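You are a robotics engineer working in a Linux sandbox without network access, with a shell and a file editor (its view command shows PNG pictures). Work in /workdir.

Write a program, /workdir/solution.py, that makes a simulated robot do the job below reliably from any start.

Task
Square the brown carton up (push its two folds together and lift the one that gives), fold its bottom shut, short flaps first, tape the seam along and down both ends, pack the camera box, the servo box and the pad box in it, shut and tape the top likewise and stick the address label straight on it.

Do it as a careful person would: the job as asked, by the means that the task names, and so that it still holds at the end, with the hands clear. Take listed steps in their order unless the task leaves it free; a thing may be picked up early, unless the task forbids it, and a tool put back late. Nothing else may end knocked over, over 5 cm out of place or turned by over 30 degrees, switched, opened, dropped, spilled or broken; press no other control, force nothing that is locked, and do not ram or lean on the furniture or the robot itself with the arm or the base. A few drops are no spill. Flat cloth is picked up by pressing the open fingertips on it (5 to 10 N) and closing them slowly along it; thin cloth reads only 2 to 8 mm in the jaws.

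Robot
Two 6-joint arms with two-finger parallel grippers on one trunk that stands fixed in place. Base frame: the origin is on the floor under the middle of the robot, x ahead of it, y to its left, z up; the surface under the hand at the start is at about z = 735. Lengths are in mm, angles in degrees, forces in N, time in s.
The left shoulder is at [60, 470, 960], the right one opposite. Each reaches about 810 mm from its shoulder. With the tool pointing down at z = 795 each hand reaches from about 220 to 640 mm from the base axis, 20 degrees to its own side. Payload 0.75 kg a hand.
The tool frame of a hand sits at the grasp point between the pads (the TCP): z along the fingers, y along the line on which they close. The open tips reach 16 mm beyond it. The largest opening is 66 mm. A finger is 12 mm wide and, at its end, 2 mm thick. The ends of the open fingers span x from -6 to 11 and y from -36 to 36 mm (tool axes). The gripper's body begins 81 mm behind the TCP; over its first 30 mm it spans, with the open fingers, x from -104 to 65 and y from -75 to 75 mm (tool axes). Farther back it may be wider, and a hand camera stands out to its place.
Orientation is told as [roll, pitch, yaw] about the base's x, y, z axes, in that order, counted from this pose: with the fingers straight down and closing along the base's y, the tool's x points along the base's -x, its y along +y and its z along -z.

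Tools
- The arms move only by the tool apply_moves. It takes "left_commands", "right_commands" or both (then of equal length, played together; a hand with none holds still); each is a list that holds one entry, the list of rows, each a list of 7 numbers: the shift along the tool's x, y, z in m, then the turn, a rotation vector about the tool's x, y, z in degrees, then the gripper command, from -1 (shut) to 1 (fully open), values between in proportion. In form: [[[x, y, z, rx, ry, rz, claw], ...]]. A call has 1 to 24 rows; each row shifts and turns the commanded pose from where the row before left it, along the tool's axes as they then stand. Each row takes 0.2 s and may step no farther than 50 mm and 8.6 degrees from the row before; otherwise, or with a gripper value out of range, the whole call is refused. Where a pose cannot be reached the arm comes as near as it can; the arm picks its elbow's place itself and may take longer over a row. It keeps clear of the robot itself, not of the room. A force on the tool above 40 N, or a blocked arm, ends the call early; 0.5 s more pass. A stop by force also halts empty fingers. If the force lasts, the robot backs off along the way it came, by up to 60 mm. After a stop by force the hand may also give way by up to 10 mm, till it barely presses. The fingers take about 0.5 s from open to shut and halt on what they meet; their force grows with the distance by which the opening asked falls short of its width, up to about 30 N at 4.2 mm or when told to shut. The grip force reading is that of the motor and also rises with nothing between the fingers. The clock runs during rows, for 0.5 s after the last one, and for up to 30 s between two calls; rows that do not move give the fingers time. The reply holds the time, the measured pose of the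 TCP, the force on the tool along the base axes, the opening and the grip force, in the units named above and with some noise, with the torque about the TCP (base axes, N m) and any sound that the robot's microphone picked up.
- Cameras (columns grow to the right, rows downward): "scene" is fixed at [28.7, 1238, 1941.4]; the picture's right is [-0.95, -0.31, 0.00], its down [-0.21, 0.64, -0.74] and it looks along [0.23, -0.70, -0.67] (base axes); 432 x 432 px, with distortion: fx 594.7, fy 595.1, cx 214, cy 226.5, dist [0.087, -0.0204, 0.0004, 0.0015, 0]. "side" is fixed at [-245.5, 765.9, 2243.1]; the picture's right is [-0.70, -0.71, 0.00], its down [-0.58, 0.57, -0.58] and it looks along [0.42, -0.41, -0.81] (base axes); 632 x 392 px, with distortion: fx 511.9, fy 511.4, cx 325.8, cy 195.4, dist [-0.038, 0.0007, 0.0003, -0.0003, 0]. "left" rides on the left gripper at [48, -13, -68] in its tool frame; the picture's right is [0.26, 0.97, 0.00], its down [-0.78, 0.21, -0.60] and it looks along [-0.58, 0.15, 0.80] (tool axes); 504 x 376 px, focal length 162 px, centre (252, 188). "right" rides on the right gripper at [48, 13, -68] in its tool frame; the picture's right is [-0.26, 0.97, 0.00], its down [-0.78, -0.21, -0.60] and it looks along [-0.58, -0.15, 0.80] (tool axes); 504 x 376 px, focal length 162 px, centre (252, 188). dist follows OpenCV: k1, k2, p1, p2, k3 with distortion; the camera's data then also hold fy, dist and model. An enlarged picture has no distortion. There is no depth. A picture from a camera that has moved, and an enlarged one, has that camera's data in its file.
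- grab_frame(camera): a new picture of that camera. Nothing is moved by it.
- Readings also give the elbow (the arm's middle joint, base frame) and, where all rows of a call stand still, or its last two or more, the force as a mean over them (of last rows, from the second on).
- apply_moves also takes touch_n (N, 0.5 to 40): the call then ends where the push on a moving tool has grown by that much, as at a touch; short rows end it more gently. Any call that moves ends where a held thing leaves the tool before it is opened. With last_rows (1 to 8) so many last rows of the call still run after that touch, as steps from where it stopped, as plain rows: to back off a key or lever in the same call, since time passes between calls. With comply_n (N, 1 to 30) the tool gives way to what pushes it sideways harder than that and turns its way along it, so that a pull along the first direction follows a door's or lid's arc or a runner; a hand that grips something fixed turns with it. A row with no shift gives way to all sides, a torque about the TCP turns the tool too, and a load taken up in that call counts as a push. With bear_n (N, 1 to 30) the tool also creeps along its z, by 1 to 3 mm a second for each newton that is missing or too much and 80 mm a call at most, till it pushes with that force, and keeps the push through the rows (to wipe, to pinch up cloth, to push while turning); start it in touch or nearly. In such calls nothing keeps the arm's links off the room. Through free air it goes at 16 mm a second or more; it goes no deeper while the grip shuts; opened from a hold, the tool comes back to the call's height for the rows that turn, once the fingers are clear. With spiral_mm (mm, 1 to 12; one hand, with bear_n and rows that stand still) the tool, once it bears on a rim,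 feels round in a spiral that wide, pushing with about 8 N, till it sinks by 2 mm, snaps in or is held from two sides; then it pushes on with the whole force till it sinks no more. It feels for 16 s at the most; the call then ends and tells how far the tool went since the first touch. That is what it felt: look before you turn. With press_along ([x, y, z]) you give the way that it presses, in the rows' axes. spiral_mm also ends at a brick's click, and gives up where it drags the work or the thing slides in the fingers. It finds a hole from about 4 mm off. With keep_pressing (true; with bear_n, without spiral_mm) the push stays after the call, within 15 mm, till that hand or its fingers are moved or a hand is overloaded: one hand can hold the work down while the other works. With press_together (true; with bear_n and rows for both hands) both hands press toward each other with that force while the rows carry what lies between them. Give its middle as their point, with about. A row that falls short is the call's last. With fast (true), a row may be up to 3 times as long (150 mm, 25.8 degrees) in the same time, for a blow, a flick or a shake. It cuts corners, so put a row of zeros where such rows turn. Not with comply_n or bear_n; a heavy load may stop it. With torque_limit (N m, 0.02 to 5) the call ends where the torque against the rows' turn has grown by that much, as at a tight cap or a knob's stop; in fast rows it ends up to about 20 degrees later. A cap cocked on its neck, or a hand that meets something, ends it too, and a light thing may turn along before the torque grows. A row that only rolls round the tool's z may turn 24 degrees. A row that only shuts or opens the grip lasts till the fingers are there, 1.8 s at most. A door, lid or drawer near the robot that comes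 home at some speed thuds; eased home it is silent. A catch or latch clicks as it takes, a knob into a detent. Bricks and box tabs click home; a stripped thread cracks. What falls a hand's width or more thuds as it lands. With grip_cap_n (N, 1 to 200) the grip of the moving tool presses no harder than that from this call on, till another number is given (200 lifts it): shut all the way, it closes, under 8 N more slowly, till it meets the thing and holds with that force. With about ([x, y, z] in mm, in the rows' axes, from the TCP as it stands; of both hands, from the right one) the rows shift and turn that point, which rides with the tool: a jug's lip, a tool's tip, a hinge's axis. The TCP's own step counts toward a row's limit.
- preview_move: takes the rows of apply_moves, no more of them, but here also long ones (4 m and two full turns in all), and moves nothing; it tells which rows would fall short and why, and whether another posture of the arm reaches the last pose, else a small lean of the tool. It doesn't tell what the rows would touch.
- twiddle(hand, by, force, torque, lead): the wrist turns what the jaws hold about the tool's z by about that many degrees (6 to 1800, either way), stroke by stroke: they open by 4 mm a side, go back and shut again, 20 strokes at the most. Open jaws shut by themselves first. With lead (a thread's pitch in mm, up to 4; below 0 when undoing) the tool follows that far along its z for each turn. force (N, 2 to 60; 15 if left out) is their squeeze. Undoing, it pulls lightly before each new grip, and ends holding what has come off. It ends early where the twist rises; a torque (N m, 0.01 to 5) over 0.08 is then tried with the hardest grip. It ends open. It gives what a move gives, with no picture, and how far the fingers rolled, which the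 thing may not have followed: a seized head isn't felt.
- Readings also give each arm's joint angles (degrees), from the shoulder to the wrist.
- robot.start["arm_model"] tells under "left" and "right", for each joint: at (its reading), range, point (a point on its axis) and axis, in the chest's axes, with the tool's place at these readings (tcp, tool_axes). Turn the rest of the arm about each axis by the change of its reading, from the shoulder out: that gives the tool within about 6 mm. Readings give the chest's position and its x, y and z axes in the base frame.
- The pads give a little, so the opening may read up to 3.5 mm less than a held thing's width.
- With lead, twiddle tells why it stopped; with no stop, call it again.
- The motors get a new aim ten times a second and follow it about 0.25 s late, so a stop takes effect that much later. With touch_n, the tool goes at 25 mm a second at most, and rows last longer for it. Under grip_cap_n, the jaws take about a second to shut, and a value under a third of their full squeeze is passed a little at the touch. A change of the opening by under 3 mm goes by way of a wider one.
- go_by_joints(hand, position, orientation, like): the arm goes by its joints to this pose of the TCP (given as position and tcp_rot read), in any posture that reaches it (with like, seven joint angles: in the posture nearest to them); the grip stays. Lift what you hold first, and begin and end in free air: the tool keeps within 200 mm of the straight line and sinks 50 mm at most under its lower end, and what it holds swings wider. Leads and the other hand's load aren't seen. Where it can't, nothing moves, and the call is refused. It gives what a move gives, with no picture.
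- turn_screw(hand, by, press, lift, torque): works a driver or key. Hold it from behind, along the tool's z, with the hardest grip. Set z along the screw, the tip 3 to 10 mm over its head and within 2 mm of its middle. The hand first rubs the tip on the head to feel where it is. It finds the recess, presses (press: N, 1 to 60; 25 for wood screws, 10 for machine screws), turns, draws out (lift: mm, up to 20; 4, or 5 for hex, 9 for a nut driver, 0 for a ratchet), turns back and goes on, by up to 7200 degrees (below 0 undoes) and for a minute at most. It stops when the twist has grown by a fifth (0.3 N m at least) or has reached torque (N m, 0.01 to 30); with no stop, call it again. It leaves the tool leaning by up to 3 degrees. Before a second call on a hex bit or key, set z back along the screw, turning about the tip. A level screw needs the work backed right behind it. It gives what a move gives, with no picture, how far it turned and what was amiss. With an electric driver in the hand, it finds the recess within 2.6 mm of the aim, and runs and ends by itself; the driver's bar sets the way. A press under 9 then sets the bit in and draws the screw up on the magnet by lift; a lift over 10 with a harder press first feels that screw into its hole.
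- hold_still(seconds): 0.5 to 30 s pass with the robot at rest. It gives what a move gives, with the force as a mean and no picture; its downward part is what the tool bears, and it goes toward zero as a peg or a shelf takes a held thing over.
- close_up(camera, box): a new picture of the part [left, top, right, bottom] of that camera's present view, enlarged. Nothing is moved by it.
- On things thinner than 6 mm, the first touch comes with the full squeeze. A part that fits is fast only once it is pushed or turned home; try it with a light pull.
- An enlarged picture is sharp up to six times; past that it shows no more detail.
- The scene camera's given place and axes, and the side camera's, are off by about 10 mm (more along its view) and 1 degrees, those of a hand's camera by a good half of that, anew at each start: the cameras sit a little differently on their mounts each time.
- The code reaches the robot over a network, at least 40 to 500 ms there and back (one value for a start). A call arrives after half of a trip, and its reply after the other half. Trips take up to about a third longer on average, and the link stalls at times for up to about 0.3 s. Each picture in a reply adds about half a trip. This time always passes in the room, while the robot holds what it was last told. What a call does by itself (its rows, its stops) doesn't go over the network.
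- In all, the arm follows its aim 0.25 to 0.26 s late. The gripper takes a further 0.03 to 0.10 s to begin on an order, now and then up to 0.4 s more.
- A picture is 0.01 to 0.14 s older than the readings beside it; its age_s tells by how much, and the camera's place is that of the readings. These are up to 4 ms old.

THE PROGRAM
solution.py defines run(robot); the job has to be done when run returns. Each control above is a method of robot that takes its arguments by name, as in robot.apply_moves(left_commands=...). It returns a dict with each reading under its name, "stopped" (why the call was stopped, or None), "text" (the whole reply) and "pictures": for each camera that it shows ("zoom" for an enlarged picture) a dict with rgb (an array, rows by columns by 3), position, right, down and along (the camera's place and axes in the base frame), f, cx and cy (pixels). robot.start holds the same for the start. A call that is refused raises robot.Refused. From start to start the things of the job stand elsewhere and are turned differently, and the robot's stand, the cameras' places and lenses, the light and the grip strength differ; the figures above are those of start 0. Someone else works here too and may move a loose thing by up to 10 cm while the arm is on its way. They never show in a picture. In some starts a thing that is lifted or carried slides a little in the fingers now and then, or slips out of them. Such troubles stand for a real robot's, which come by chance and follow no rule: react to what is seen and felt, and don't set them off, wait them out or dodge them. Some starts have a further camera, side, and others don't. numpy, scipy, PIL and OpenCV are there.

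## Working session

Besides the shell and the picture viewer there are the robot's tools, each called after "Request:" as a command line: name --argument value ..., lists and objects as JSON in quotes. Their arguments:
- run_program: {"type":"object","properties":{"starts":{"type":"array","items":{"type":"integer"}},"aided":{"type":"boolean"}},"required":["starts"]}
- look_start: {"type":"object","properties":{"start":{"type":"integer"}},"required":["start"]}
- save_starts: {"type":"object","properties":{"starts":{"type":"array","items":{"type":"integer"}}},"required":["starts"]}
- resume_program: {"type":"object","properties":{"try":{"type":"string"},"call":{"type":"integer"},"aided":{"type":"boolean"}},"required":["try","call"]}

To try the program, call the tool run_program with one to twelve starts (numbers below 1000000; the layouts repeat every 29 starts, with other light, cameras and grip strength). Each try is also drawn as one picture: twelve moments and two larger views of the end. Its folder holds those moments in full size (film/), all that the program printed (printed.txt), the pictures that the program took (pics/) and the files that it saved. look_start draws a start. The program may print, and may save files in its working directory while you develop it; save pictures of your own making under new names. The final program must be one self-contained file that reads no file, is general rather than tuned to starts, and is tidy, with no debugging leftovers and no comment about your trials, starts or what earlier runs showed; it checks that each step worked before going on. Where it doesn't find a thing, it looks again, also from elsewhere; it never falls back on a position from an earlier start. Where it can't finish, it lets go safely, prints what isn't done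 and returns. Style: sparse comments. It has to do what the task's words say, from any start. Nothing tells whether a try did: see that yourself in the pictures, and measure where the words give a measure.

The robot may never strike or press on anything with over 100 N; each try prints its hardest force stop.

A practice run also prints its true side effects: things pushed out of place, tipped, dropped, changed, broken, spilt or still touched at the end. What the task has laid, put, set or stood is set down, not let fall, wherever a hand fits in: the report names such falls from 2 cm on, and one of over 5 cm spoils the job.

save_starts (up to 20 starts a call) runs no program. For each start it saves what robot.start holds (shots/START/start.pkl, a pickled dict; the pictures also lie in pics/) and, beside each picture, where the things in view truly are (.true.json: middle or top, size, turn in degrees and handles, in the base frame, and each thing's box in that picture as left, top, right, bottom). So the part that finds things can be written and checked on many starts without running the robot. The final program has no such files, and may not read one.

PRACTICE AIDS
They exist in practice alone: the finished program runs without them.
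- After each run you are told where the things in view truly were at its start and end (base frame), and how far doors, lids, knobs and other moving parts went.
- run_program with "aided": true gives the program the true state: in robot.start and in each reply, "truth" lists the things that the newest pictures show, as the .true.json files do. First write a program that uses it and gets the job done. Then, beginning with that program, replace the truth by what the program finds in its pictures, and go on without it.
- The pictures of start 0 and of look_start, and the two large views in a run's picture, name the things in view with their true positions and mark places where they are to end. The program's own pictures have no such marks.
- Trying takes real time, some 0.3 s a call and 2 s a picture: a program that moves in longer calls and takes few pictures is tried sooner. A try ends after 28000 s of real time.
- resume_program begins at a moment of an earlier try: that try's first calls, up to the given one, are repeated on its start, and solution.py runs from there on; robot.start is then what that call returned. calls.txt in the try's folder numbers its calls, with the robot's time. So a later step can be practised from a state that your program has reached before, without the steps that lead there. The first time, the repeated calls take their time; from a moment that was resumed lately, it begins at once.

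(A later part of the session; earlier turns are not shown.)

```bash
        self.arms[hand].weight, self.arms[hand].contact = 0, TIP

    # Getting ready

    def calibrate(self):
        """Fits the errors of arms and cameras to many views of the flat carton."""
        kind = KINDS['carton']

        def shape(x):
            return put(kind.parts, Frame(*x))

        for hand in SIDE:
            self.approach(lookout(hand))
        guess = search(self.look(MIDDLE, 750), shape, kind.look, kind.yaws, MIDDLE, GRID[..., 0] < 700)
        target = Frame(*guess).at(SHORT / 2)
        before, views = self.look(target, 300), []
        for hand in SIDE:
            for q in calibration_postures(hand, target, self.bench.gap):
                self.travel(hand, q, self.bench.gap)
                views.append(self.view(hand))
            self.approach(lookout(hand))
        views = before + views + self.look(target, 300)
        self.rig.values[:] = 0
        x, support = fit(views, shape, kind.look, guess, (30, 30, 8), (55, 40, 25, 12, 6, 3, 2), self.rig)
        if np.median(support) < .4 or np.abs(support[:len(before)] - support[-len(before):]).max() > .3:
            self.rig.values[:] = 0
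            raise Trouble('the views of the carton disagree')
        self.note('carton', Frame(*x))
        return views

    def survey(self):
        self.bench, self.places = Bench(), {}
        views = self.calibrate()
        overview = self.look(MIDDLE, 750)
        for name in 'tape gun', 'label', *BOXES:
            self.find(name, overview)
        self.bench.map(views + overview)
        self.station, self.gun_rest = plan_station(self.bench, self.places['tape gun'])

    def nudge_gun(self):
        if self.places['tape gun'].near(self.gun_rest, 10, 6):
            return
        grip = self.grip_gun()
        self.go(self.arms[RIGHT].goal.moved(12 * EZ), grip.pose(RIGHT, self.gun_rest.R, self.gun_rest.at(up=12)), speed=50)
        self.lower_gun(grip)
        self.approach(lookout(RIGHT))

    def slide_box(self, name, keep_out=()):
        """Draws a box out of the way and into reach, with the fingertips on its top."""
        top = BOXES[name][2] / 2

        def press(place, up, force=0):
            return pressing(LEFT, place.at(up=top + up) - 7 * way, force, 26)

        for _ in range(5):
            place = self.places[name]
            goal = plan_box(self.bench, name, place, self.station, keep_out)
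            if goal.near(place, 1, 1):
                return
            way = unit(goal.at() - place.at())
            self.approach(press(place, 60), press(place, 0), press(goal, 0))
            if self.find(name).near(place, 8, 10):
                self.go(press(place, 8))
                self.go(press(place, 1), press(place, -1, 4), speed=30)
                self.go(press(goal, -1, 4), speed=60)
                self.go(press(goal, 3), press(goal, 70), speed=80)
                self.note(name, goal)
                self.jaws(LEFT, 66)
                self.find(name)

    def make_room(self):
        """Moves the boxes and the flat carton to where the work needs them."""
        for _ in range(4):
            flat = self.places['carton']
            goal = plan_flat(self.bench, flat)
            fingers = [upright(block(110, 70, 60), -165, 0, 30)]
            for name in sorted(BOXES, key=lambda name: -self.places[name].y):
                self.slide_box(name, flat_sweep(flat, goal) + put(fingers, goal))
            if flat.near(goal, 10, 4):
                break
            self.approach_both(dragging(flat, 70), dragging(flat, 0), dragging(goal, 0))
            if self.find('carton').near(flat, 10, 4):
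                self.go(dragging(flat, 12))
                self.go(dragging(flat, 2), dragging(flat, -1, 6), speed=30)
                self.go(*[dragging(flat.toward(goal, t), -1, 6) for t in (.25, .5, .75, 1)], speed=60)
                self.go(dragging(goal, 3), dragging(goal, 80), speed=80)
                self.note('carton', goal)
            self.rest()
            self.find('carton')
        self.carton = self.places['carton']

    # Making the carton up

    def lift_fold(self, flat, hand, start):
        stop, e = OTHER[hand], flat.e
        if start < 25:
            entry = [[stopping(flat, stop, 25, -18), lifting(flat, hand, 3).moved(30 * e)]]
            entry += [[stopping(flat, stop, 25, 5.5), lifting(flat, hand, angle)] for angle in (3, 7, 11, 15, 20)]
        else:
            entry = [[stopping(flat, stop, start).moved(-20 * e), lifting(flat, hand, start, 25)]]
        above = [pose.moved(50 * EZ) for pose in entry[0]]
        rise = [[stopping(flat, stop, angle), lifting(flat, hand, angle)] for angle in np.linspace(max(start, 25), 90, 12)]
        over = [lifting(flat, hand, angle) for angle in np.linspace(95, self.overfold, 8)]
        away = rise[-1][0].moved(25 * EZ - 70 * e)
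        self.approach(above[0], entry[0][0], rise[-1][0], away)
        self.approach(above[1], entry[0][1], rise[-1][1], over[-1])
        if start < 25 and not self.find('carton').near(self.carton, 5, 2):
            self.carton = self.places['carton']
            raise Trouble('the carton has been moved')
        self.go([pose.moved(8 * EZ) for pose in entry[0]], speed=80)
        self.settle(*SIDE)
        self.go(*entry, speed=28)
        self.go(*rise, speed=80)
        self.go(away, away.moved(120 * EZ - 60 * e))
        self.go(*over, speed=80)
        self.wait(8)
        self.go(*over[::-1], lifting(flat, hand, 85), lifting(flat, hand, 85, 40).moved(40 * EZ), speed=60)

    def square(self):
        """Opens the tube and bends it past square, so that it springs back to square."""
        for _ in range(5):
            flat, before = self.carton, self.shear
            if before < 90:
                self.lift_fold(flat, RIGHT, before)
            else:
                self.lift_fold(flat.shifted(0, 0, 180), LEFT, 180 - before)
            self.rest()
            self.locate_lying(90, 60, 30, before)
            if abs(self.shear - 90) < 5:
                return
            if sin(self.shear) > .3:
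                self.overfold = min(self.overfold + (90 - self.shear) * np.sign(90 - before), 160)
            else:
                # This fold does not give: the same outline, read the other way round.
                self.carton = self.carton.shifted(SHORT * cos(self.shear))
                self.shear = 178 if self.shear < 90 else 2
        raise Trouble('the carton does not stay square')

    def stand_up(self):
        """Tips the tube over so that its bottom flaps point up."""
        if self.carton.z > TABLE:
            self.carton = self.carton._replace(z=TABLE)
            self.locate_lying(90)
        middle = self.carton.shifted(SHORT / 2 * cos(self.shear))._replace(z=TABLE + CARD + SHORT / 2)
        goal = Frame(max(self.station.x, self.bench.edge + 90), self.station.y + 30, -92, RIM_BOTTOM_UP)
        high, down = goal._replace(z=TABLE + 172), goal._replace(z=goal.z - 51)
        carry = [clamping(middle._replace(z=high.z - 25), 30, -3, 8)]
        carry += [clamping(high, roll, -3, 8) for roll in (20, 0, -20, -40, -60)]
        above = clamping(middle._replace(z=middle.z + 50), 30, 50)
        self.approach_both(above, clamping(middle, 30, 0), *carry)
        self.go(clamping(middle, 30, 25), clamping(middle, 30, 6))
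        self.go(clamping(middle, 30, 0), clamping(middle, 30, -3, 8), speed=30)
        self.go(*carry, speed=100)
        self.carton, self.flaps = goal, OPEN
        self.go(clamping(down, -60, -3, 8), speed=50)
        self.go(clamping(down, -60, 0), clamping(down, -60, 15), speed=40)
        self.go(clamping(down._replace(z=down.z + 80), -30, 100))
        self.rest()
        self.locate()

    def fold_short_flaps(self):
        """Bends them well past level, so that they stay down."""
        rim, before = self.carton, self.flaps
        legs = [tucking(rim, *at) for at in ((-42, 95), (-38, 55), (10, 50), (32, 25), (33, 0), (24, -22), (18, -34), (12, -42))]
        self.approach_both(*legs)
        self.go(*legs[1:5], speed=80)
        self.go(*legs[5:], speed=40)
        self.wait(8)
        self.go(tucking(rim, 30, -5), tucking(rim, 20, 95), speed=100)
        self.rest()
        self.locate((before[0], 86, before[2], 86), (before[0], 15, before[2], 86), (before[0], 86, before[2], 15), before)
        if min(self.flaps[1::2]) < 55:
            raise Trouble('a short flap still stands')

    def go_to_station(self):
        """Slides and turns the carton by an upright long flap."""
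        goal = self.station._replace(z=self.carton.z)
        for _ in range(3):
            rim = self.carton
            if rim.near(goal, 10, 4):
                return
            way = [pinching(rim.toward(goal, t), 2, 0) for t in np.linspace(0, 1, 8)]
            self.approach(pinching(rim, 70, 44), *way)
            self.go(pinching(rim, 0, 44), speed=80)
            self.jaws(LEFT, 0)
            self.go(*way, speed=80)
            self.jaws(LEFT, 40)
            self.go(pinching(goal, 70, 40))
            self.carton = goal
            self.rest(LEFT)
            self.locate()
        if not self.carton.near(goal, 25, 8):
            raise Trouble('the carton cannot be moved into place')

    def fold_long_flaps(self):
        rim, before = self.carton, self.flaps
        start = min(*before[::2], 0) - 25
        above = [pose.moved(60 * EZ) for pose in folding(rim, start, 92)]
        self.approach_both(above, folding(rim, start, 65), folding(rim, 94))
        self.go(folding(rim, start, 90), folding(rim, start + 5, 65), speed=80)
        self.go(*[folding(rim, angle) for angle in np.linspace(start + 15, 94, 12)], speed=60)
        self.wait(5)
        self.go(folding(rim, 60), folding(rim, 0, 80), speed=100)
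        self.rest()
        self.locate(SPRUNG, (0, 86, 0, 86), before)
        if min(self.flaps[::2]) < 30:
            raise Trouble('a long flap does not stay folded')

    def turn_over(self):
        rim = self.carton
        middle = rim._replace(z=rim.z - 56.5)
        high, down = self.station._replace(yaw=rim.yaw, z=TABLE + 185), self.station._replace(yaw=rim.yaw, z=TABLE + 56)

        def pinch(frame, roll, tilt, up=0):
            return flipping(frame._replace(z=frame.z + up), roll, tilt, -1, 10)

        above = flipping(middle._replace(z=middle.z + 60), 0, 25, 45)
        carry = [pinch(middle, 0, 20, 20)] + [pinch(high, roll, 12 * cos(roll)) for roll in range(0, 181, 15)]
        carry += [pinch(down, 180, -30, 24)]
        self.approach_both(above, pinch(middle, 0, 25), *carry)
        self.go(flipping(middle, 0, 25, 25), flipping(middle, 0, 25, 6))
        self.go(flipping(middle, 0, 25, 0), pinch(middle, 0, 25), speed=30)
        self.go(*carry, speed=100)
        self.carton, self.flaps = down._replace(z=RIM_UPRIGHT), OPEN
        self.go(pinch(down, 180, -32), speed=30)
        self.go(flipping(down._replace(z=down.z + 2), 180, -32, 3), flipping(down._replace(z=down.z + 9), 180, -32, 25), speed=40)
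        self.go(flipping(down._replace(z=down.z + 110), 180, -15, 60))
        self.rest()
        self.locate()

    # Taping

    def grip_gun(self):
        gun = self.come_near('tape gun', lambda gun: [gripping(gun, 90), gripping(gun), gripping(gun, 180)])
        self.go(gripping(gun, 30), speed=100)
        self.settle(RIGHT)
        self.go(gripping(gun), speed=60)
        if not 17 < self.jaws(RIGHT, 0) < 26:
            self.jaws(RIGHT, 45)
            raise Trouble('the handle is not between the fingers')
        self.held[RIGHT] = 'tape gun', GUN_GRIPPED
        self.arms[RIGHT].weight = GUN_WEIGHT
        return GUN_GRIPPED

    def gun_grip(self):
        """How the gun now sits in the hand."""
        grip = self.held[RIGHT][1]
        slip = self.in_hand(RIGHT, GUN_RED, GUN_LOOK, grip)
        if np.abs(slip).max() > 1.2:
            grip = grip.slid(*slip)
            self.held[RIGHT] = 'tape gun', grip
        self.arms[RIGHT].contact = grip.p + grip.R @ GUN_ROLLER
        return grip

    def lower_gun(self, grip):
        down = grip.pose(RIGHT, self.gun_rest.R, self.gun_rest.at())
        self.go(down.moved(10 * EZ), speed=100)
        self.go(down.moved(-3 * EZ), speed=25)
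        self.arms[RIGHT].weight, self.arms[RIGHT].contact = 0, TIP
        self.go(down.moved(-EZ), speed=25)
        self.jaws(RIGHT, 45)
        del self.held[RIGHT]
        self.note('tape gun', self.gun_rest)
        self.go(down.moved(130 * EZ))

    def take_gun(self):
        grip, rim = self.grip_gun(), self.carton
        self.go(self.arms[RIGHT].goal.moved(180 * EZ), speed=200)
        stations = (170, 70, 0), (140, -45, -30), (125, 12, 0), (0, 12, 12), (-125, 12, 58), (-125, -50, 62)
        self.swing(RIGHT, WRIST_OVER, easiest_posture([rolling(rim, grip, *at) for at in stations])[1])

    def put_gun(self):
        grip = self.gun_grip()
        over = grip.pose(RIGHT, self.gun_rest.R, self.gun_rest.at(up=180))
        if self.arms[RIGHT].goal.R[2, 2] > -.7:
            self.go(rolling(self.carton, grip, 100, 70, 0), rolling(self.carton, grip, 170, 70, 0))
            self.swing(RIGHT, WRIST_OVER, postures(over)[0])
        grip = self.gun_grip()
        self.go(grip.pose(RIGHT, self.gun_rest.R, self.gun_rest.at(up=40)))
        self.lower_gun(grip)

    def roll(self, *stations, push=ZERO, twist=0, speed=25):
        """Moves the roller through (along, up, lean) stations."""
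        grip = self.held[RIGHT][1]
        self.go(*[rolling(self.carton, grip, *at, push, twist) for at in stations], speed=speed)

    def start_tape(self):
        """Sticks the tape's end to the far wall and rolls it up to the edge; tape is heard as it runs."""
        for force in 5.5, 7, 8.5:
            self.heard.clear()
            self.roll((160, 40, -5), (150, -42, -30), speed=150)
            self.gun_grip()
            self.roll((135, -42, -30), speed=50)
            self.roll((125, -42, -30))
            self.roll(*[(125, up, -30) for up in range(-42, -6, 7)], push=-force * self.carton.e, twist=-force + .5)
            self.roll((127, -7, -30))
            if 'rip' in self.heard:
                return
        raise Trouble('the tape does not take')

    def end_tape(self):
        """Rolls the tape down the near wall and draws it over the blade."""
        self.roll((-108, 14, 30), (-130, 14, 50), (-130, -16, 62), speed=40)
        self.gun_grip()
        self.roll((-125, -16, 62))
        self.roll(*[(-125, up, 62) for up in (-16, -22, -28, -34, -40, -43, -46)], push=5 * self.carton.e, twist=7)
        self.roll((-132, -46, 62), speed=40)
        self.heard.clear()
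        for along in range(-150, -241, -15):
            self.roll((along, -45, 45), speed=60)
            if 'snap' in self.heard:
                break
        self.roll((along - 10, -35, 40), speed=60)
        self.roll((-190, 60, 10), (0, 70, 10), speed=150)

    def tape(self):
        rim = self.locate()
        self.take_gun()
        self.approach(holding(rim, 90), holding(rim, 0))
        self.go(holding(rim, 10), speed=60)
        self.go(holding(rim, -3, 25), speed=30)
        self.start_tape()
        self.roll((127, 18, -20), (105, 18, 0), speed=40)
        self.gun_grip()
        self.roll((105, 12, 0))
        self.roll((105, 12, 0), (85, 12, 4), (65, 12, 8), push=-8 * EZ, speed=30)
        self.go(holding(rim, 0), holding(rim, 40).moved(-15 * rim.e), speed=60)
        self.go(steadying(rim, 60).moved(70 * rim.w - 40 * rim.e))
        self.roll((30, 12, 10), (0, 12, 12), (-40, 12, 15), (-80, 12, 20), push=-8 * EZ, speed=40)
        self.go(steadying(rim, 30), steadying(rim, 0), steadying(rim, -3, 20), speed=80)
        self.roll((-105, 12, 25), push=-8 * EZ, speed=40)
        self.go_on(rim)

    def go_on(self, rim):
        self.end_tape_low(rim)

    def end_tape_low(self, rim):
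        self.end_tape()
        self.go(steadying(rim, 0), steadying(rim, 60).moved(60 * rim.w))
        self.rest(LEFT)
        self.put_gun()
        self.rest(RIGHT)
        self.locate(SHUT, SPRUNG)
        if min(self.flaps[::2]) < 78:
            raise Trouble('the tape does not hold the flaps')

    # Packing

    def spread_long_flaps(self):
        rim = self.carton
        self.approach_both(spreading(rim, 8, 130), spreading(rim, 10), spreading(rim, -90))
        self.go(spreading(rim, 9, 90), spreading(rim, 10), speed=100)
        self.go(*[spreading(rim, angle) for angle in range(-10, -91, -10)], speed=60)
        self.wait(5)
        self.go(spreading(rim, -55), spreading(rim, -28, 60), spreading(rim, 0, 110), speed=100)
        self.rest()
        self.locate(SPREAD, OPEN)
        if max(self.flaps[::2]) > -25:
            raise Trouble('a long flap does not stay open')

    def plan_pick(self, name, place):
        """The grip and the hand's poses, from above the box to its seat."""
        _, width, height = BOXES[name]
        plans = []
        for grip, yaw in product(box_grips(name, height), (0, 180)):
            R, jaw = turn(yaw * EZ) @ place.R, min(66, width + 18)
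            above, down, lifted = (within_reach(grip.pose(LEFT, R, place.at(up=up), jaw), limit=596) for up in (65, 0, 190))
            path = [above, down, lifted, *packing(self.carton, name, grip, height)]
            room = self.bench.gap(hand_points(down), name).min()
            plans.append((min(easiest_posture(path)[0], 20) - lack(room, 8), grip, path))
        return max(plans, key=lambda plan: plan[0])[1:]

    def pack(self, name):
        _, width, height = BOXES[name]
        kind, rim = KINDS[name], self.locate()
        self.find(name)
        self.slide_box(name)
        place = self.come_near(name, lambda place: self.plan_pick(name, place)[1])
        grip, path = min((self.plan_pick(name, place),), key=len)
        self.go(path[1].moved(25 * EZ), speed=100)
        self.settle(LEFT)
        self.go(path[1], speed=50)
        if abs(self.jaws(LEFT, 0) - width + 1.5) > 5:
            self.jaws(LEFT, path[1].jaw)
            raise Trouble(f'the {name} is not between the fingers')
        self.held[LEFT] = name, grip
        self.go(path[2].opened(0), *packing(rim, name, grip, height)[:2])
        self.go(packing(rim, name, grip, height)[2], speed=80)
        grip = grip.slid(*self.in_hand(LEFT, kind.parts, kind.look, grip))
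        way = packing(rim, name, grip, height)
        self.go(way[3], speed=60)
        self.settle(LEFT)
        self.go(way[4], speed=40)
        self.jaws(LEFT, width + 5)
        del self.held[LEFT], self.bench.bulk[name]
        self.go(*way[3:0:-1], speed=100)
        self.jaws(LEFT, 66)
        along, across, _ = SEATS[name]
        seat = rim.shifted(along, across, 90)
        _, support = fit([self.view(LEFT)], lambda x: put(kind.parts, Frame(*x, FLOOR + height / 2)), kind.look, seat[:3], (8, 8, 6))
        self.rest(LEFT)
        if support.max() < .2:
            raise Trouble(f'the {name} is not in the carton')

    # The label

    def stick_label(self):
        rim = self.locate()
        far_end = rim.shifted(50, -32)._replace(z=rim.z + CARD / 2)

        def way(label, roll):
            edge = label.shifted(-50)
            return [label_pinch(edge, roll, -25, 70, 24), label_pinch(edge, roll, 8, 0), label_pinch(edge, roll, -30, 130),
                    label_pinch(far_end, roll, -62, 130), label_pinch(far_end, roll, -90, 8), label_pinch(far_end, roll, -125, 15)]

        roll = max((0, 180), key=lambda roll: easiest_posture(way(self.find('label') if not roll else self.places['label'], roll))[0])
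        edge = self.come_near('label', lambda label: way(label, roll)).shifted(-50)
        self.go(label_pinch(edge, roll, -15, 0))
        self.settle(RIGHT)
        self.go(label_pinch(edge, roll, 8, 0), speed=40)
        self.jaws(RIGHT, 0)
        self.go(label_pinch(edge, roll, -10, 12), label_pinch(edge, roll, -30, 60), speed=40)
        self.go(label_pinch(edge, roll, -30, 130), label_pinch(far_end, roll, -65, 130), label_pinch(far_end, roll, -65, 80))
        self.go(*[label_pinch(far_end, roll, *at) for at in ((-69, 55), (-80, 37), (-87, 22), (-91, 8))], speed=30)
        self.approach(dabbing(rim, 60, 60, 90), dabbing(rim, 38, -32, 0), dabbing(rim, -42, -60, 0))
        self.go(dabbing(rim, 38, -32, 40))
        self.dab(rim, (38, -32), (20, -32))
        self.go(label_pinch(far_end, roll, -91, 11, 10))
        self.go(label_pinch(far_end, roll, -103, 11), label_pinch(far_end, roll, -128, 15), speed=30)
        self.go(label_pinch(far_end, roll, -150, 80), speed=80)
        self.dab(rim, (0, -32), (-20, -32), (-40, -32))
        self.dab(rim, *product((-42, -21, 0, 21, 42), (-60, -4)))
        self.go(dabbing(rim, 30, 60, 80))
        self.rest()

    def dab(self, rim, *spots):
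        """Presses each spot, and stays on the last."""
        legs = [pose for spot in spots for pose in (dabbing(rim, *spot, 12), dabbing(rim, *spot, 2), dabbing(rim, *spot, -1, 8),
                                                   dabbing(rim, *spot, -1, 8), dabbing(rim, *spot, 2), dabbing(rim, *spot, 12))]
        self.go(self.arms[LEFT].goal.moved(12 * EZ), *legs[:-2], speed=50)

    def steps(self):
        return [('survey the bench', self.survey), ('make room for the carton', self.nudge_gun), ('lay the carton ready', self.make_room),
                ('square the carton', self.square), ('stand it bottom up', self.stand_up),
                ('fold the short bottom flaps', self.fold_short_flaps), ('move it beside the gun', self.go_to_station),
                ('fold the long bottom flaps', self.fold_long_flaps), ('tape the bottom', self.tape),
                ('turn it upright', self.turn_over), ('line it up', self.go_to_station), ('open the top', self.spread_long_flaps),
                *[(f'pack the {name}', self.pack, name) for name in BOXES],
                ('fold the short top flaps', self.fold_short_flaps), ('fold the long top flaps', self.fold_long_flaps),
                ('tape the top', self.tape), ('stick the label on', self.stick_label)]


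E
cat > g_run.py <<'E'
def run(robot):
    job = Job(robot)
    steps = job.steps()
    for i, (_, *step) in enumerate(steps):
        try:
            job.attempt(*step)
        except Trouble as trouble:
            print(f'Stopped, as {trouble}. Not done: ' + '; '.join(name for name, *_ in steps[i:]) + '.')
            return
    print('The carton is packed, taped and labelled.')
E
cat > ../hook.py <<'E'


# ---- development wrapper ----
import pickle, traceback, time, json
from PIL import Image
np.set_printoptions(precision=1, suppress=True, linewidth=220)
def log(*a):
    with open('log.txt', 'a') as f: print(*a, file=f)
def short(v):
    if isinstance(v, Frame): return '(%.0f %.0f %.1f)' % v[:3]
    if isinstance(v, np.ndarray): return str(v)
    return str(v)
STATE = dict(n=0, pics=0, T={})
_call = Body.call
def call(self, control, **kw):
    t = time.time()
    try: r = _call(self, control, **kw)
    except Trouble as e: log('   REFUSED', control, str(e)[:200]); raise
    STATE['n'] += 1
    for th in r.get('truth') or []: STATE['T'][th['name'].replace('brown carton ', '')] = dict(th, n=STATE['n'])
    if control in ('apply_moves', 'go_by_joints'):
        hands = [kw['hand']] if 'hand' in kw else [h for h in SIDE if h + '_commands' in kw]
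        heard = re.findall(r'heard: (.*)', r['text']); s = ''
        for h in hands:
            p, g = self.pose(h), self.arms[h].goal
            s += ' %s %s e%s r%.1f F%s o%.1f' % (h[0], g.p.round().astype(int), p.p - g.p, norm(turn_between(p.R, g.R)), np.round(r[h + '_force']).astype(int), self.opening(h))
        log('  .', STATE['n'], '%.0fs' % r['time_s'], control[0], s, ('HEARD ' + ','.join(heard)) if heard else '', ('STOP ' + r['stopped'][:150]) if r['stopped'] else '', 'REACH' if 'reach' in r['text'] else '')
    return r
Body.call = call
def truth(name):
    T = STATE['T']; t = T.get({'carton': 'brown carton', 'tape gun': 'red tape gun', 'label': 'address label'}.get(name, name))
    if not t or STATE['n'] - t['n'] > 6: return ''
    out = 'TRUE %s %s tilt %s' % (t['centre'], t['yaw'], t['tilt'])
    if name == 'carton':
        if t['tilt'] > 60 and 'left wall' in T:
            yaw = t['yaw']; sg = -1 if yaw > 45 else 1; f = Frame(*t['centre'][:2], yaw - 180 * (sg < 0)); th = T['left wall']['now']
            out = 'TRUE (%.0f %.0f %.0f) z%.0f' % (*f.at(sg * 76.75 * cos(th), 76.75 * sin(th))[:2], f.yaw, t['centre'][2])
        out += ' ' + ' '.join('%s%s=%.0f' % (k[0], k.split()[1][0].upper(), v['now']) for k, v in sorted(T.items()) if 'now' in v and 'punch' not in k and (abs(v['now']) > 2 and 'flap' in k or k == 'left wall') and STATE['n'] - v['n'] < 7)
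    return out
_fit = fit
def fit(views, shape, look, guess, spread, *a):
    x, support = _fit(views, shape, look, guess, spread, *a)
    STATE.setdefault('fits', []).append((views, shape(x), look, support, x))
    if len(views) < 9: log('     fit', x, (support * 100).astype(int))
    else: log('     fit', x, (support * 100).astype(int), views[0].rig.values)
    return x, support
def picture(tag):
    fits = STATE.pop('fits', [])
    if not fits: return
    views, parts, look, support, x = max([f for f in fits if f[0] is fits[-1][0]], key=lambda f: f[3].sum())
    ims = []
    for v in views[:4]:
        k = 480 / v.size[0]; im = cv2.resize(np.clip(v.rgb, 0, 255).astype('u1'), None, fx=k, fy=k, interpolation=cv2.INTER_AREA)
        v.place(np.zeros(6)); i, uv, n, z = v.outline(parts); ok = v.match(parts, look, 3)[0]
        for j, p in zip(i, uv): cv2.circle(im, tuple((((p + .5) * k - .5) * 16).astype(int).tolist()), 16, (0, 255, 0) if j in ok else (255, 0, 255), -1, cv2.LINE_AA, 4)
        ims.append(np.pad(im[:480], ((0, max(0, 480 - len(im))), (0, 0), (0, 0))))
    Image.fromarray(np.hstack(ims)).save('v%04d_%s.jpg' % (STATE['n'], tag.replace(' ', '_')), quality=85)
def traced(cls, method, show):
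    f = getattr(cls, method)
    def g(self, *a, **k):
        try: out = f(self, *a, **k)
        except Trouble as e:
            log('   TROUBLE in', method, str(e)[:200]); picture(method + '_failed'); raise
        show(self, out, *a); return out
    setattr(cls, method, g)
traced(Workplace, 'find', lambda s, o, name, *a: (log('   find', name, short(o), truth(name)), picture(name)))
traced(Workplace, 'locate', lambda s, o, *a: (log('   locate', short(o), np.array(s.flaps), truth('carton')), picture('carton')))
traced(Workplace, 'locate_lying', lambda s, o, *a: (log('   lying', short(o), '%.1f' % s.shear, truth('carton')), picture('lying')))
traced(Workplace, 'in_hand', lambda s, o, *a: (log('   in_hand', o), picture('inhand')))
traced(Job, 'calibrate', lambda s, o: (log('   calibrated', short(s.places['carton']), truth('carton')), picture('cal')))
traced(Job, 'survey', lambda s, o: log('   plan', short(s.station), short(s.gun_rest), 'edge', s.bench.edge))
for _n in ('plan_flat', 'plan_box'):
    def _w(f, n):
        def g(*a):
            o = f(*a); log('   ' + n, a[1] if n == 'plan_box' else '', short(o)); return o
        return g
    globals()[_n] = _w(globals()[_n], _n)
def run(robot):
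    job = Job(robot); first = 0
    if RESUME:
        ck = pickle.load(open(RESUME, 'rb')); first = ck.pop('_i'); STATE['n'] = ck.pop('_n')
        job.rig.slots, job.rig.spread, job.rig.values = ck.pop('_rig')
        job.fixed = []
        for d in ck.pop('_fixed'): v = View.__new__(View); vars(v).update(d, rig=job.rig); job.fixed.append(v)
        for h, d in ck.pop('_arms').items(): d['command'] = Pose(*d['command']); vars(job.arms[h]).update(d)
        b = ck.pop('_bench'); job.bench.field, job.bench.edge = b[:2]; job.bench.bulk = {}
        for k, parts in b[2].items():
            job.bench.bulk[k] = []
            for d, R, t in parts: s = Solid.__new__(Solid); vars(s).update(d); job.bench.bulk[k].append((s, R, t))
        un = lambda v: Frame(*v[1:]) if isinstance(v, tuple) and len(v) and isinstance(v[0], str) and v[0] == 'F' else {k: un(x) for k, x in v.items()} if isinstance(v, dict) else v
        vars(job).update(un(ck))
    steps = job.steps()
    for i, (name, step, *args) in list(enumerate(steps))[first:LAST + 1]:
        log('===== %d %s, call %d, %.0fs, cpu %.0f' % (i, name, STATE['n'], job.reply['time_s'], time.process_time()))
        def logged(*a):
            try: return step(*a)
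            except Trouble as e: log('   TROUBLE', str(e)[:200], [f'{f.name}:{f.lineno}' for f in traceback.extract_tb(e.__traceback__)][1:4]); picture('trouble'); raise
        try: job.attempt(logged, *args) if RETRY else logged(*args)
        except Trouble: log('===== FAILED', name); return
        except Exception: log('===== CRASH', traceback.format_exc()); return
        picture('end%d' % i)
        pk = lambda v: ('F', *map(float, v)) if isinstance(v, Frame) else {k: pk(x) for k, x in v.items()} if isinstance(v, dict) else v
        ck = pk({k: v for k, v in vars(job).items() if k not in ('robot', 'reply', 'rig', 'fixed', 'arms', 'bench')})
        ck.update(_i=i + 1, _n=STATE['n'], _rig=(job.rig.slots, job.rig.spread, job.rig.values), _fixed=[{k: x for k, x in vars(v).items() if k != 'rig'} for v in job.fixed],
                  _arms={h: {k: tuple(x) if k == 'command' else x for k, x in vars(a).items() if k != 'rig'} for h, a in job.arms.items()},
                  _bench=(job.bench.field.astype('f4'), job.bench.edge, {k: [(vars(s), R, t) for s, R, t in p] for k, p in job.bench.bulk.items()}))
        pickle.dump(ck, open('ck_%02d.pkl' % (i + 1), 'wb'))
    log('===== END call %d, %.0fs' % (STATE['n'], job.reply['time_s']))
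E
cat > ../b.sh <<'E'
#!/bin/bash
# b.sh LAST RETRY [run-folder-prefix step]   (dev build)   |   b.sh final
cd /workdir
if [ "$1" = final ]; then cat dev/src/[a-g]_*.py > solution.py; python3 -m py_compile solution.py && echo built final; exit; fi
R=None
if [ -n "$3" ]; then F=$(ls /workdir/runs/$3*/ck_$(printf %02d $4).pkl | head -1); R="'$F'"; python3 -c "import pickle;print('resume at call',pickle.load(open('$F','rb'))['_n'])"; fi
cat dev/src/[a-f]_*.py dev/hook.py > solution.py
echo "LAST, RETRY, RESUME = $1, $2, $R" >> solution.py
python3 -m py_compile solution.py && echo built $R
E
chmod +x ../b.sh; ../b.sh 20 0
```

```text
built None
```

```bash
cd /workdir; ls; wc -l dev/src/*; cat dev/b.sh; cat dev/hook.py
```

```text
__pycache__
dev
pics
runs
shots
solution.py
start0
  227 dev/src/a_geometry.py
  334 dev/src/b_vision.py
  215 dev/src/c_motion.py
  236 dev/src/d_poses.py
   79 dev/src/e_plan.py
  608 dev/src/f_job.py
   10 dev/src/g_run.py
 1709 total
#!/bin/bash
# b.sh LAST RETRY [run-folder-prefix step]   (dev build)   |   b.sh final
cd /workdir
if [ "$1" = final ]; then cat dev/src/[a-g]_*.py > solution.py; python3 -m py_compile solution.py && echo built final; exit; fi
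R=None
if [ -n "$3" ]; then F=$(ls /workdir/runs/$3*/ck_$(printf %02d $4).pkl | head -1); R="'$F'"; python3 -c "import pickle;print('resume at call',pickle.load(open('$F','rb'))['_n'])"; fi
cat dev/src/[a-f]_*.py dev/hook.py > solution.py
echo "LAST, RETRY, RESUME = $1, $2, $R" >> solution.py
python3 -m py_compile solution.py && echo built $R


# ---- development wrapper ----
import pickle, traceback, time, json
from PIL import Image
np.set_printoptions(precision=1, suppress=True, linewidth=220)
def log(*a):
    with open('log.txt', 'a') as f: print(*a, file=f)
def short(v):
    if isinstance(v, Frame): return '(%.0f %.0f %.1f)' % v[:3]
    if isinstance(v, np.ndarray): return str(v)
    return str(v)
STATE = dict(n=0, pics=0, T={})
_call = Body.call
def call(self, control, **kw):
    t = time.time()
    try: r = _call(self, control, **kw)
    except Trouble as e: log('   REFUSED', control, str(e)[:200]); raise
    STATE['n'] += 1
    for th in r.get('truth') or []: STATE['T'][th['name'].replace('brown carton ', '')] = dict(th, n=STATE['n'])
    if control in ('apply_moves', 'go_by_joints'):
        hands = [kw['hand']] if 'hand' in kw else [h for h in SIDE if h + '_commands' in kw]
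        heard = re.findall(r'heard: (.*)', r['text']); s = ''
        for h in hands:
            p, g = self.pose(h), self.arms[h].goal
            s += ' %s %s e%s r%.1f F%s o%.1f' % (h[0], g.p.round().astype(int), p.p - g.p, norm(turn_between(p.R, g.R)), np.round(r[h + '_force']).astype(int), self.opening(h))
        log('  .', STATE['n'], '%.0fs' % r['time_s'], control[0], s, ('HEARD ' + ','.join(heard)) if heard else '', ('STOP ' + r['stopped'][:150]) if r['stopped'] else '', 'REACH' if 'reach' in r['text'] else '')
    return r
Body.call = call
def truth(name):
    T = STATE['T']; t = T.get({'carton': 'brown carton', 'tape gun': 'red tape gun', 'label': 'address label'}.get(name, name))
    if not t or STATE['n'] - t['n'] > 6: return ''
    out = 'TRUE %s %s tilt %s' % (t['centre'], t['yaw'], t['tilt'])
    if name == 'carton':
        if t['tilt'] > 60 and 'left wall' in T:
            yaw = t['yaw']; sg = -1 if yaw > 45 else 1; f = Frame(*t['centre'][:2], yaw - 180 * (sg < 0)); th = T['left wall']['now']
            out = 'TRUE (%.0f %.0f %.0f) z%.0f' % (*f.at(sg * 76.75 * cos(th), 76.75 * sin(th))[:2], f.yaw, t['centre'][2])
        out += ' ' + ' '.join('%s%s=%.0f' % (k[0], k.split()[1][0].upper(), v['now']) for k, v in sorted(T.items()) if 'now' in v and 'punch' not in k and (abs(v['now']) > 2 and 'flap' in k or k == 'left wall') and STATE['n'] - v['n'] < 7)
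    return out
_fit = fit
def fit(views, shape, look, guess, spread, *a):
    x, support = _fit(views, shape, look, guess, spread, *a)
    STATE.setdefault('fits', []).append((views, shape(x), look, support, x))
    if len(views) < 9: log('     fit', x, (support * 100).astype(int))
    else: log('     fit', x, (support * 100).astype(int), views[0].rig.values)
    return x, support
def picture(tag):
    fits = STATE.pop('fits', [])
    if not fits: return
    views, parts, look, support, x = max([f for f in fits if f[0] is fits[-1][0]], key=lambda f: f[3].sum())
    ims = []
    for v in views[:4]:
        k = 480 / v.size[0]; im = cv2.resize(np.clip(v.rgb, 0, 255).astype('u1'), None, fx=k, fy=k, interpolation=cv2.INTER_AREA)
        v.place(np.zeros(6)); i, uv, n, z = v.outline(parts); ok = v.match(parts, look, 3)[0]
        for j, p in zip(i, uv): cv2.circle(im, tuple((((p + .5) * k - .5) * 16).astype(int).tolist()), 16, (0, 255, 0) if j in ok else (255, 0, 255), -1, cv2.LINE_AA, 4)
        ims.append(np.pad(im[:480], ((0, max(0, 480 - len(im))), (0, 0), (0, 0))))
    Image.fromarray(np.hstack(ims)).save('v%04d_%s.jpg' % (STATE['n'], tag.replace(' ', '_')), quality=85)
def traced(cls, method, show):
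    f = getattr(cls, method)
    def g(self, *a, **k):
        try: out = f(self, *a, **k)
        except Trouble as e:
            log('   TROUBLE in', method, str(e)[:200]); picture(method + '_failed'); raise
        show(self, out, *a); return out
    setattr(cls, method, g)
traced(Workplace, 'find', lambda s, o, name, *a: (log('   find', name, short(o), truth(name)), picture(name)))
traced(Workplace, 'locate', lambda s, o, *a: (log('   locate', short(o), np.array(s.flaps), truth('carton')), picture('carton')))
traced(Workplace, 'locate_lying', lambda s, o, *a: (log('   lying', short(o), '%.1f' % s.shear, truth('carton')), picture('lying')))
traced(Workplace, 'in_hand', lambda s, o, *a: (log('   in_hand', o), picture('inhand')))
traced(Job, 'calibrate', lambda s, o: (log('   calibrated', short(s.places['carton']), truth('carton')), picture('cal')))
traced(Job, 'survey', lambda s, o: log('   plan', short(s.station), short(s.gun_rest), 'edge', s.bench.edge))
for _n in ('plan_flat', 'plan_box'):
    def _w(f, n):
        def g(*a):
            o = f(*a); log('   ' + n, a[1] if n == 'plan_box' else '', short(o)); return o
        return g
    globals()[_n] = _w(globals()[_n], _n)
def run(robot):
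    job = Job(robot); first = 0
    if RESUME:
        ck = pickle.load(open(RESUME, 'rb')); first = ck.pop('_i'); STATE['n'] = ck.pop('_n')
        job.rig.slots, job.rig.spread, job.rig.values = ck.pop('_rig')
        job.fixed = []
        for d in ck.pop('_fixed'): v = View.__new__(View); vars(v).update(d, rig=job.rig); job.fixed.append(v)
        for h, d in ck.pop('_arms').items(): d['command'] = Pose(*d['command']); vars(job.arms[h]).update(d)
        b = ck.pop('_bench'); job.bench.field, job.bench.edge = b[:2]; job.bench.bulk = {}
        for k, parts in b[2].items():
            job.bench.bulk[k] = []
            for d, R, t in parts: s = Solid.__new__(Solid); vars(s).update(d); job.bench.bulk[k].append((s, R, t))
        un = lambda v: Frame(*v[1:]) if isinstance(v, tuple) and len(v) and isinstance(v[0], str) and v[0] == 'F' else {k: un(x) for k, x in v.items()} if isinstance(v, dict) else v
        vars(job).update(un(ck))
    steps = job.steps()
    for i, (name, step, *args) in list(enumerate(steps))[first:LAST + 1]:
        log('===== %d %s, call %d, %.0fs, cpu %.0f' % (i, name, STATE['n'], job.reply['time_s'], time.process_time()))
        def logged(*a):
            try: return step(*a)
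            except Trouble as e: log('   TROUBLE', str(e)[:200], [f'{f.name}:{f.lineno}' for f in traceback.extract_tb(e.__traceback__)][1:4]); picture('trouble'); raise
        try: job.attempt(logged, *args) if RETRY else logged(*args)
        except Trouble: log('===== FAILED', name); return
        except Exception: log('===== CRASH', traceback.format_exc()); return
        picture('end%d' % i)
        pk = lambda v: ('F', *map(float, v)) if isinstance(v, Frame) else {k: pk(x) for k, x in v.items()} if isinstance(v, dict) else v
        ck = pk({k: v for k, v in vars(job).items() if k not in ('robot', 'reply', 'rig', 'fixed', 'arms', 'bench')})
        ck.update(_i=i + 1, _n=STATE['n'], _rig=(job.rig.slots, job.rig.spread, job.rig.values), _fixed=[{k: x for k, x in vars(v).items() if k != 'rig'} for v in job.fixed],
                  _arms={h: {k: tuple(x) if k == 'command' else x for k, x in vars(a).items() if k != 'rig'} for h, a in job.arms.items()},
                  _bench=(job.bench.field.astype('f4'), job.bench.edge, {k: [(vars(s), R, t) for s, R, t in p] for k, p in job.bench.bulk.items()}))
        pickle.dump(ck, open('ck_%02d.pkl' % (i + 1), 'wb'))
    log('===== END call %d, %.0fs' % (STATE['n'], job.reply['time_s']))
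```

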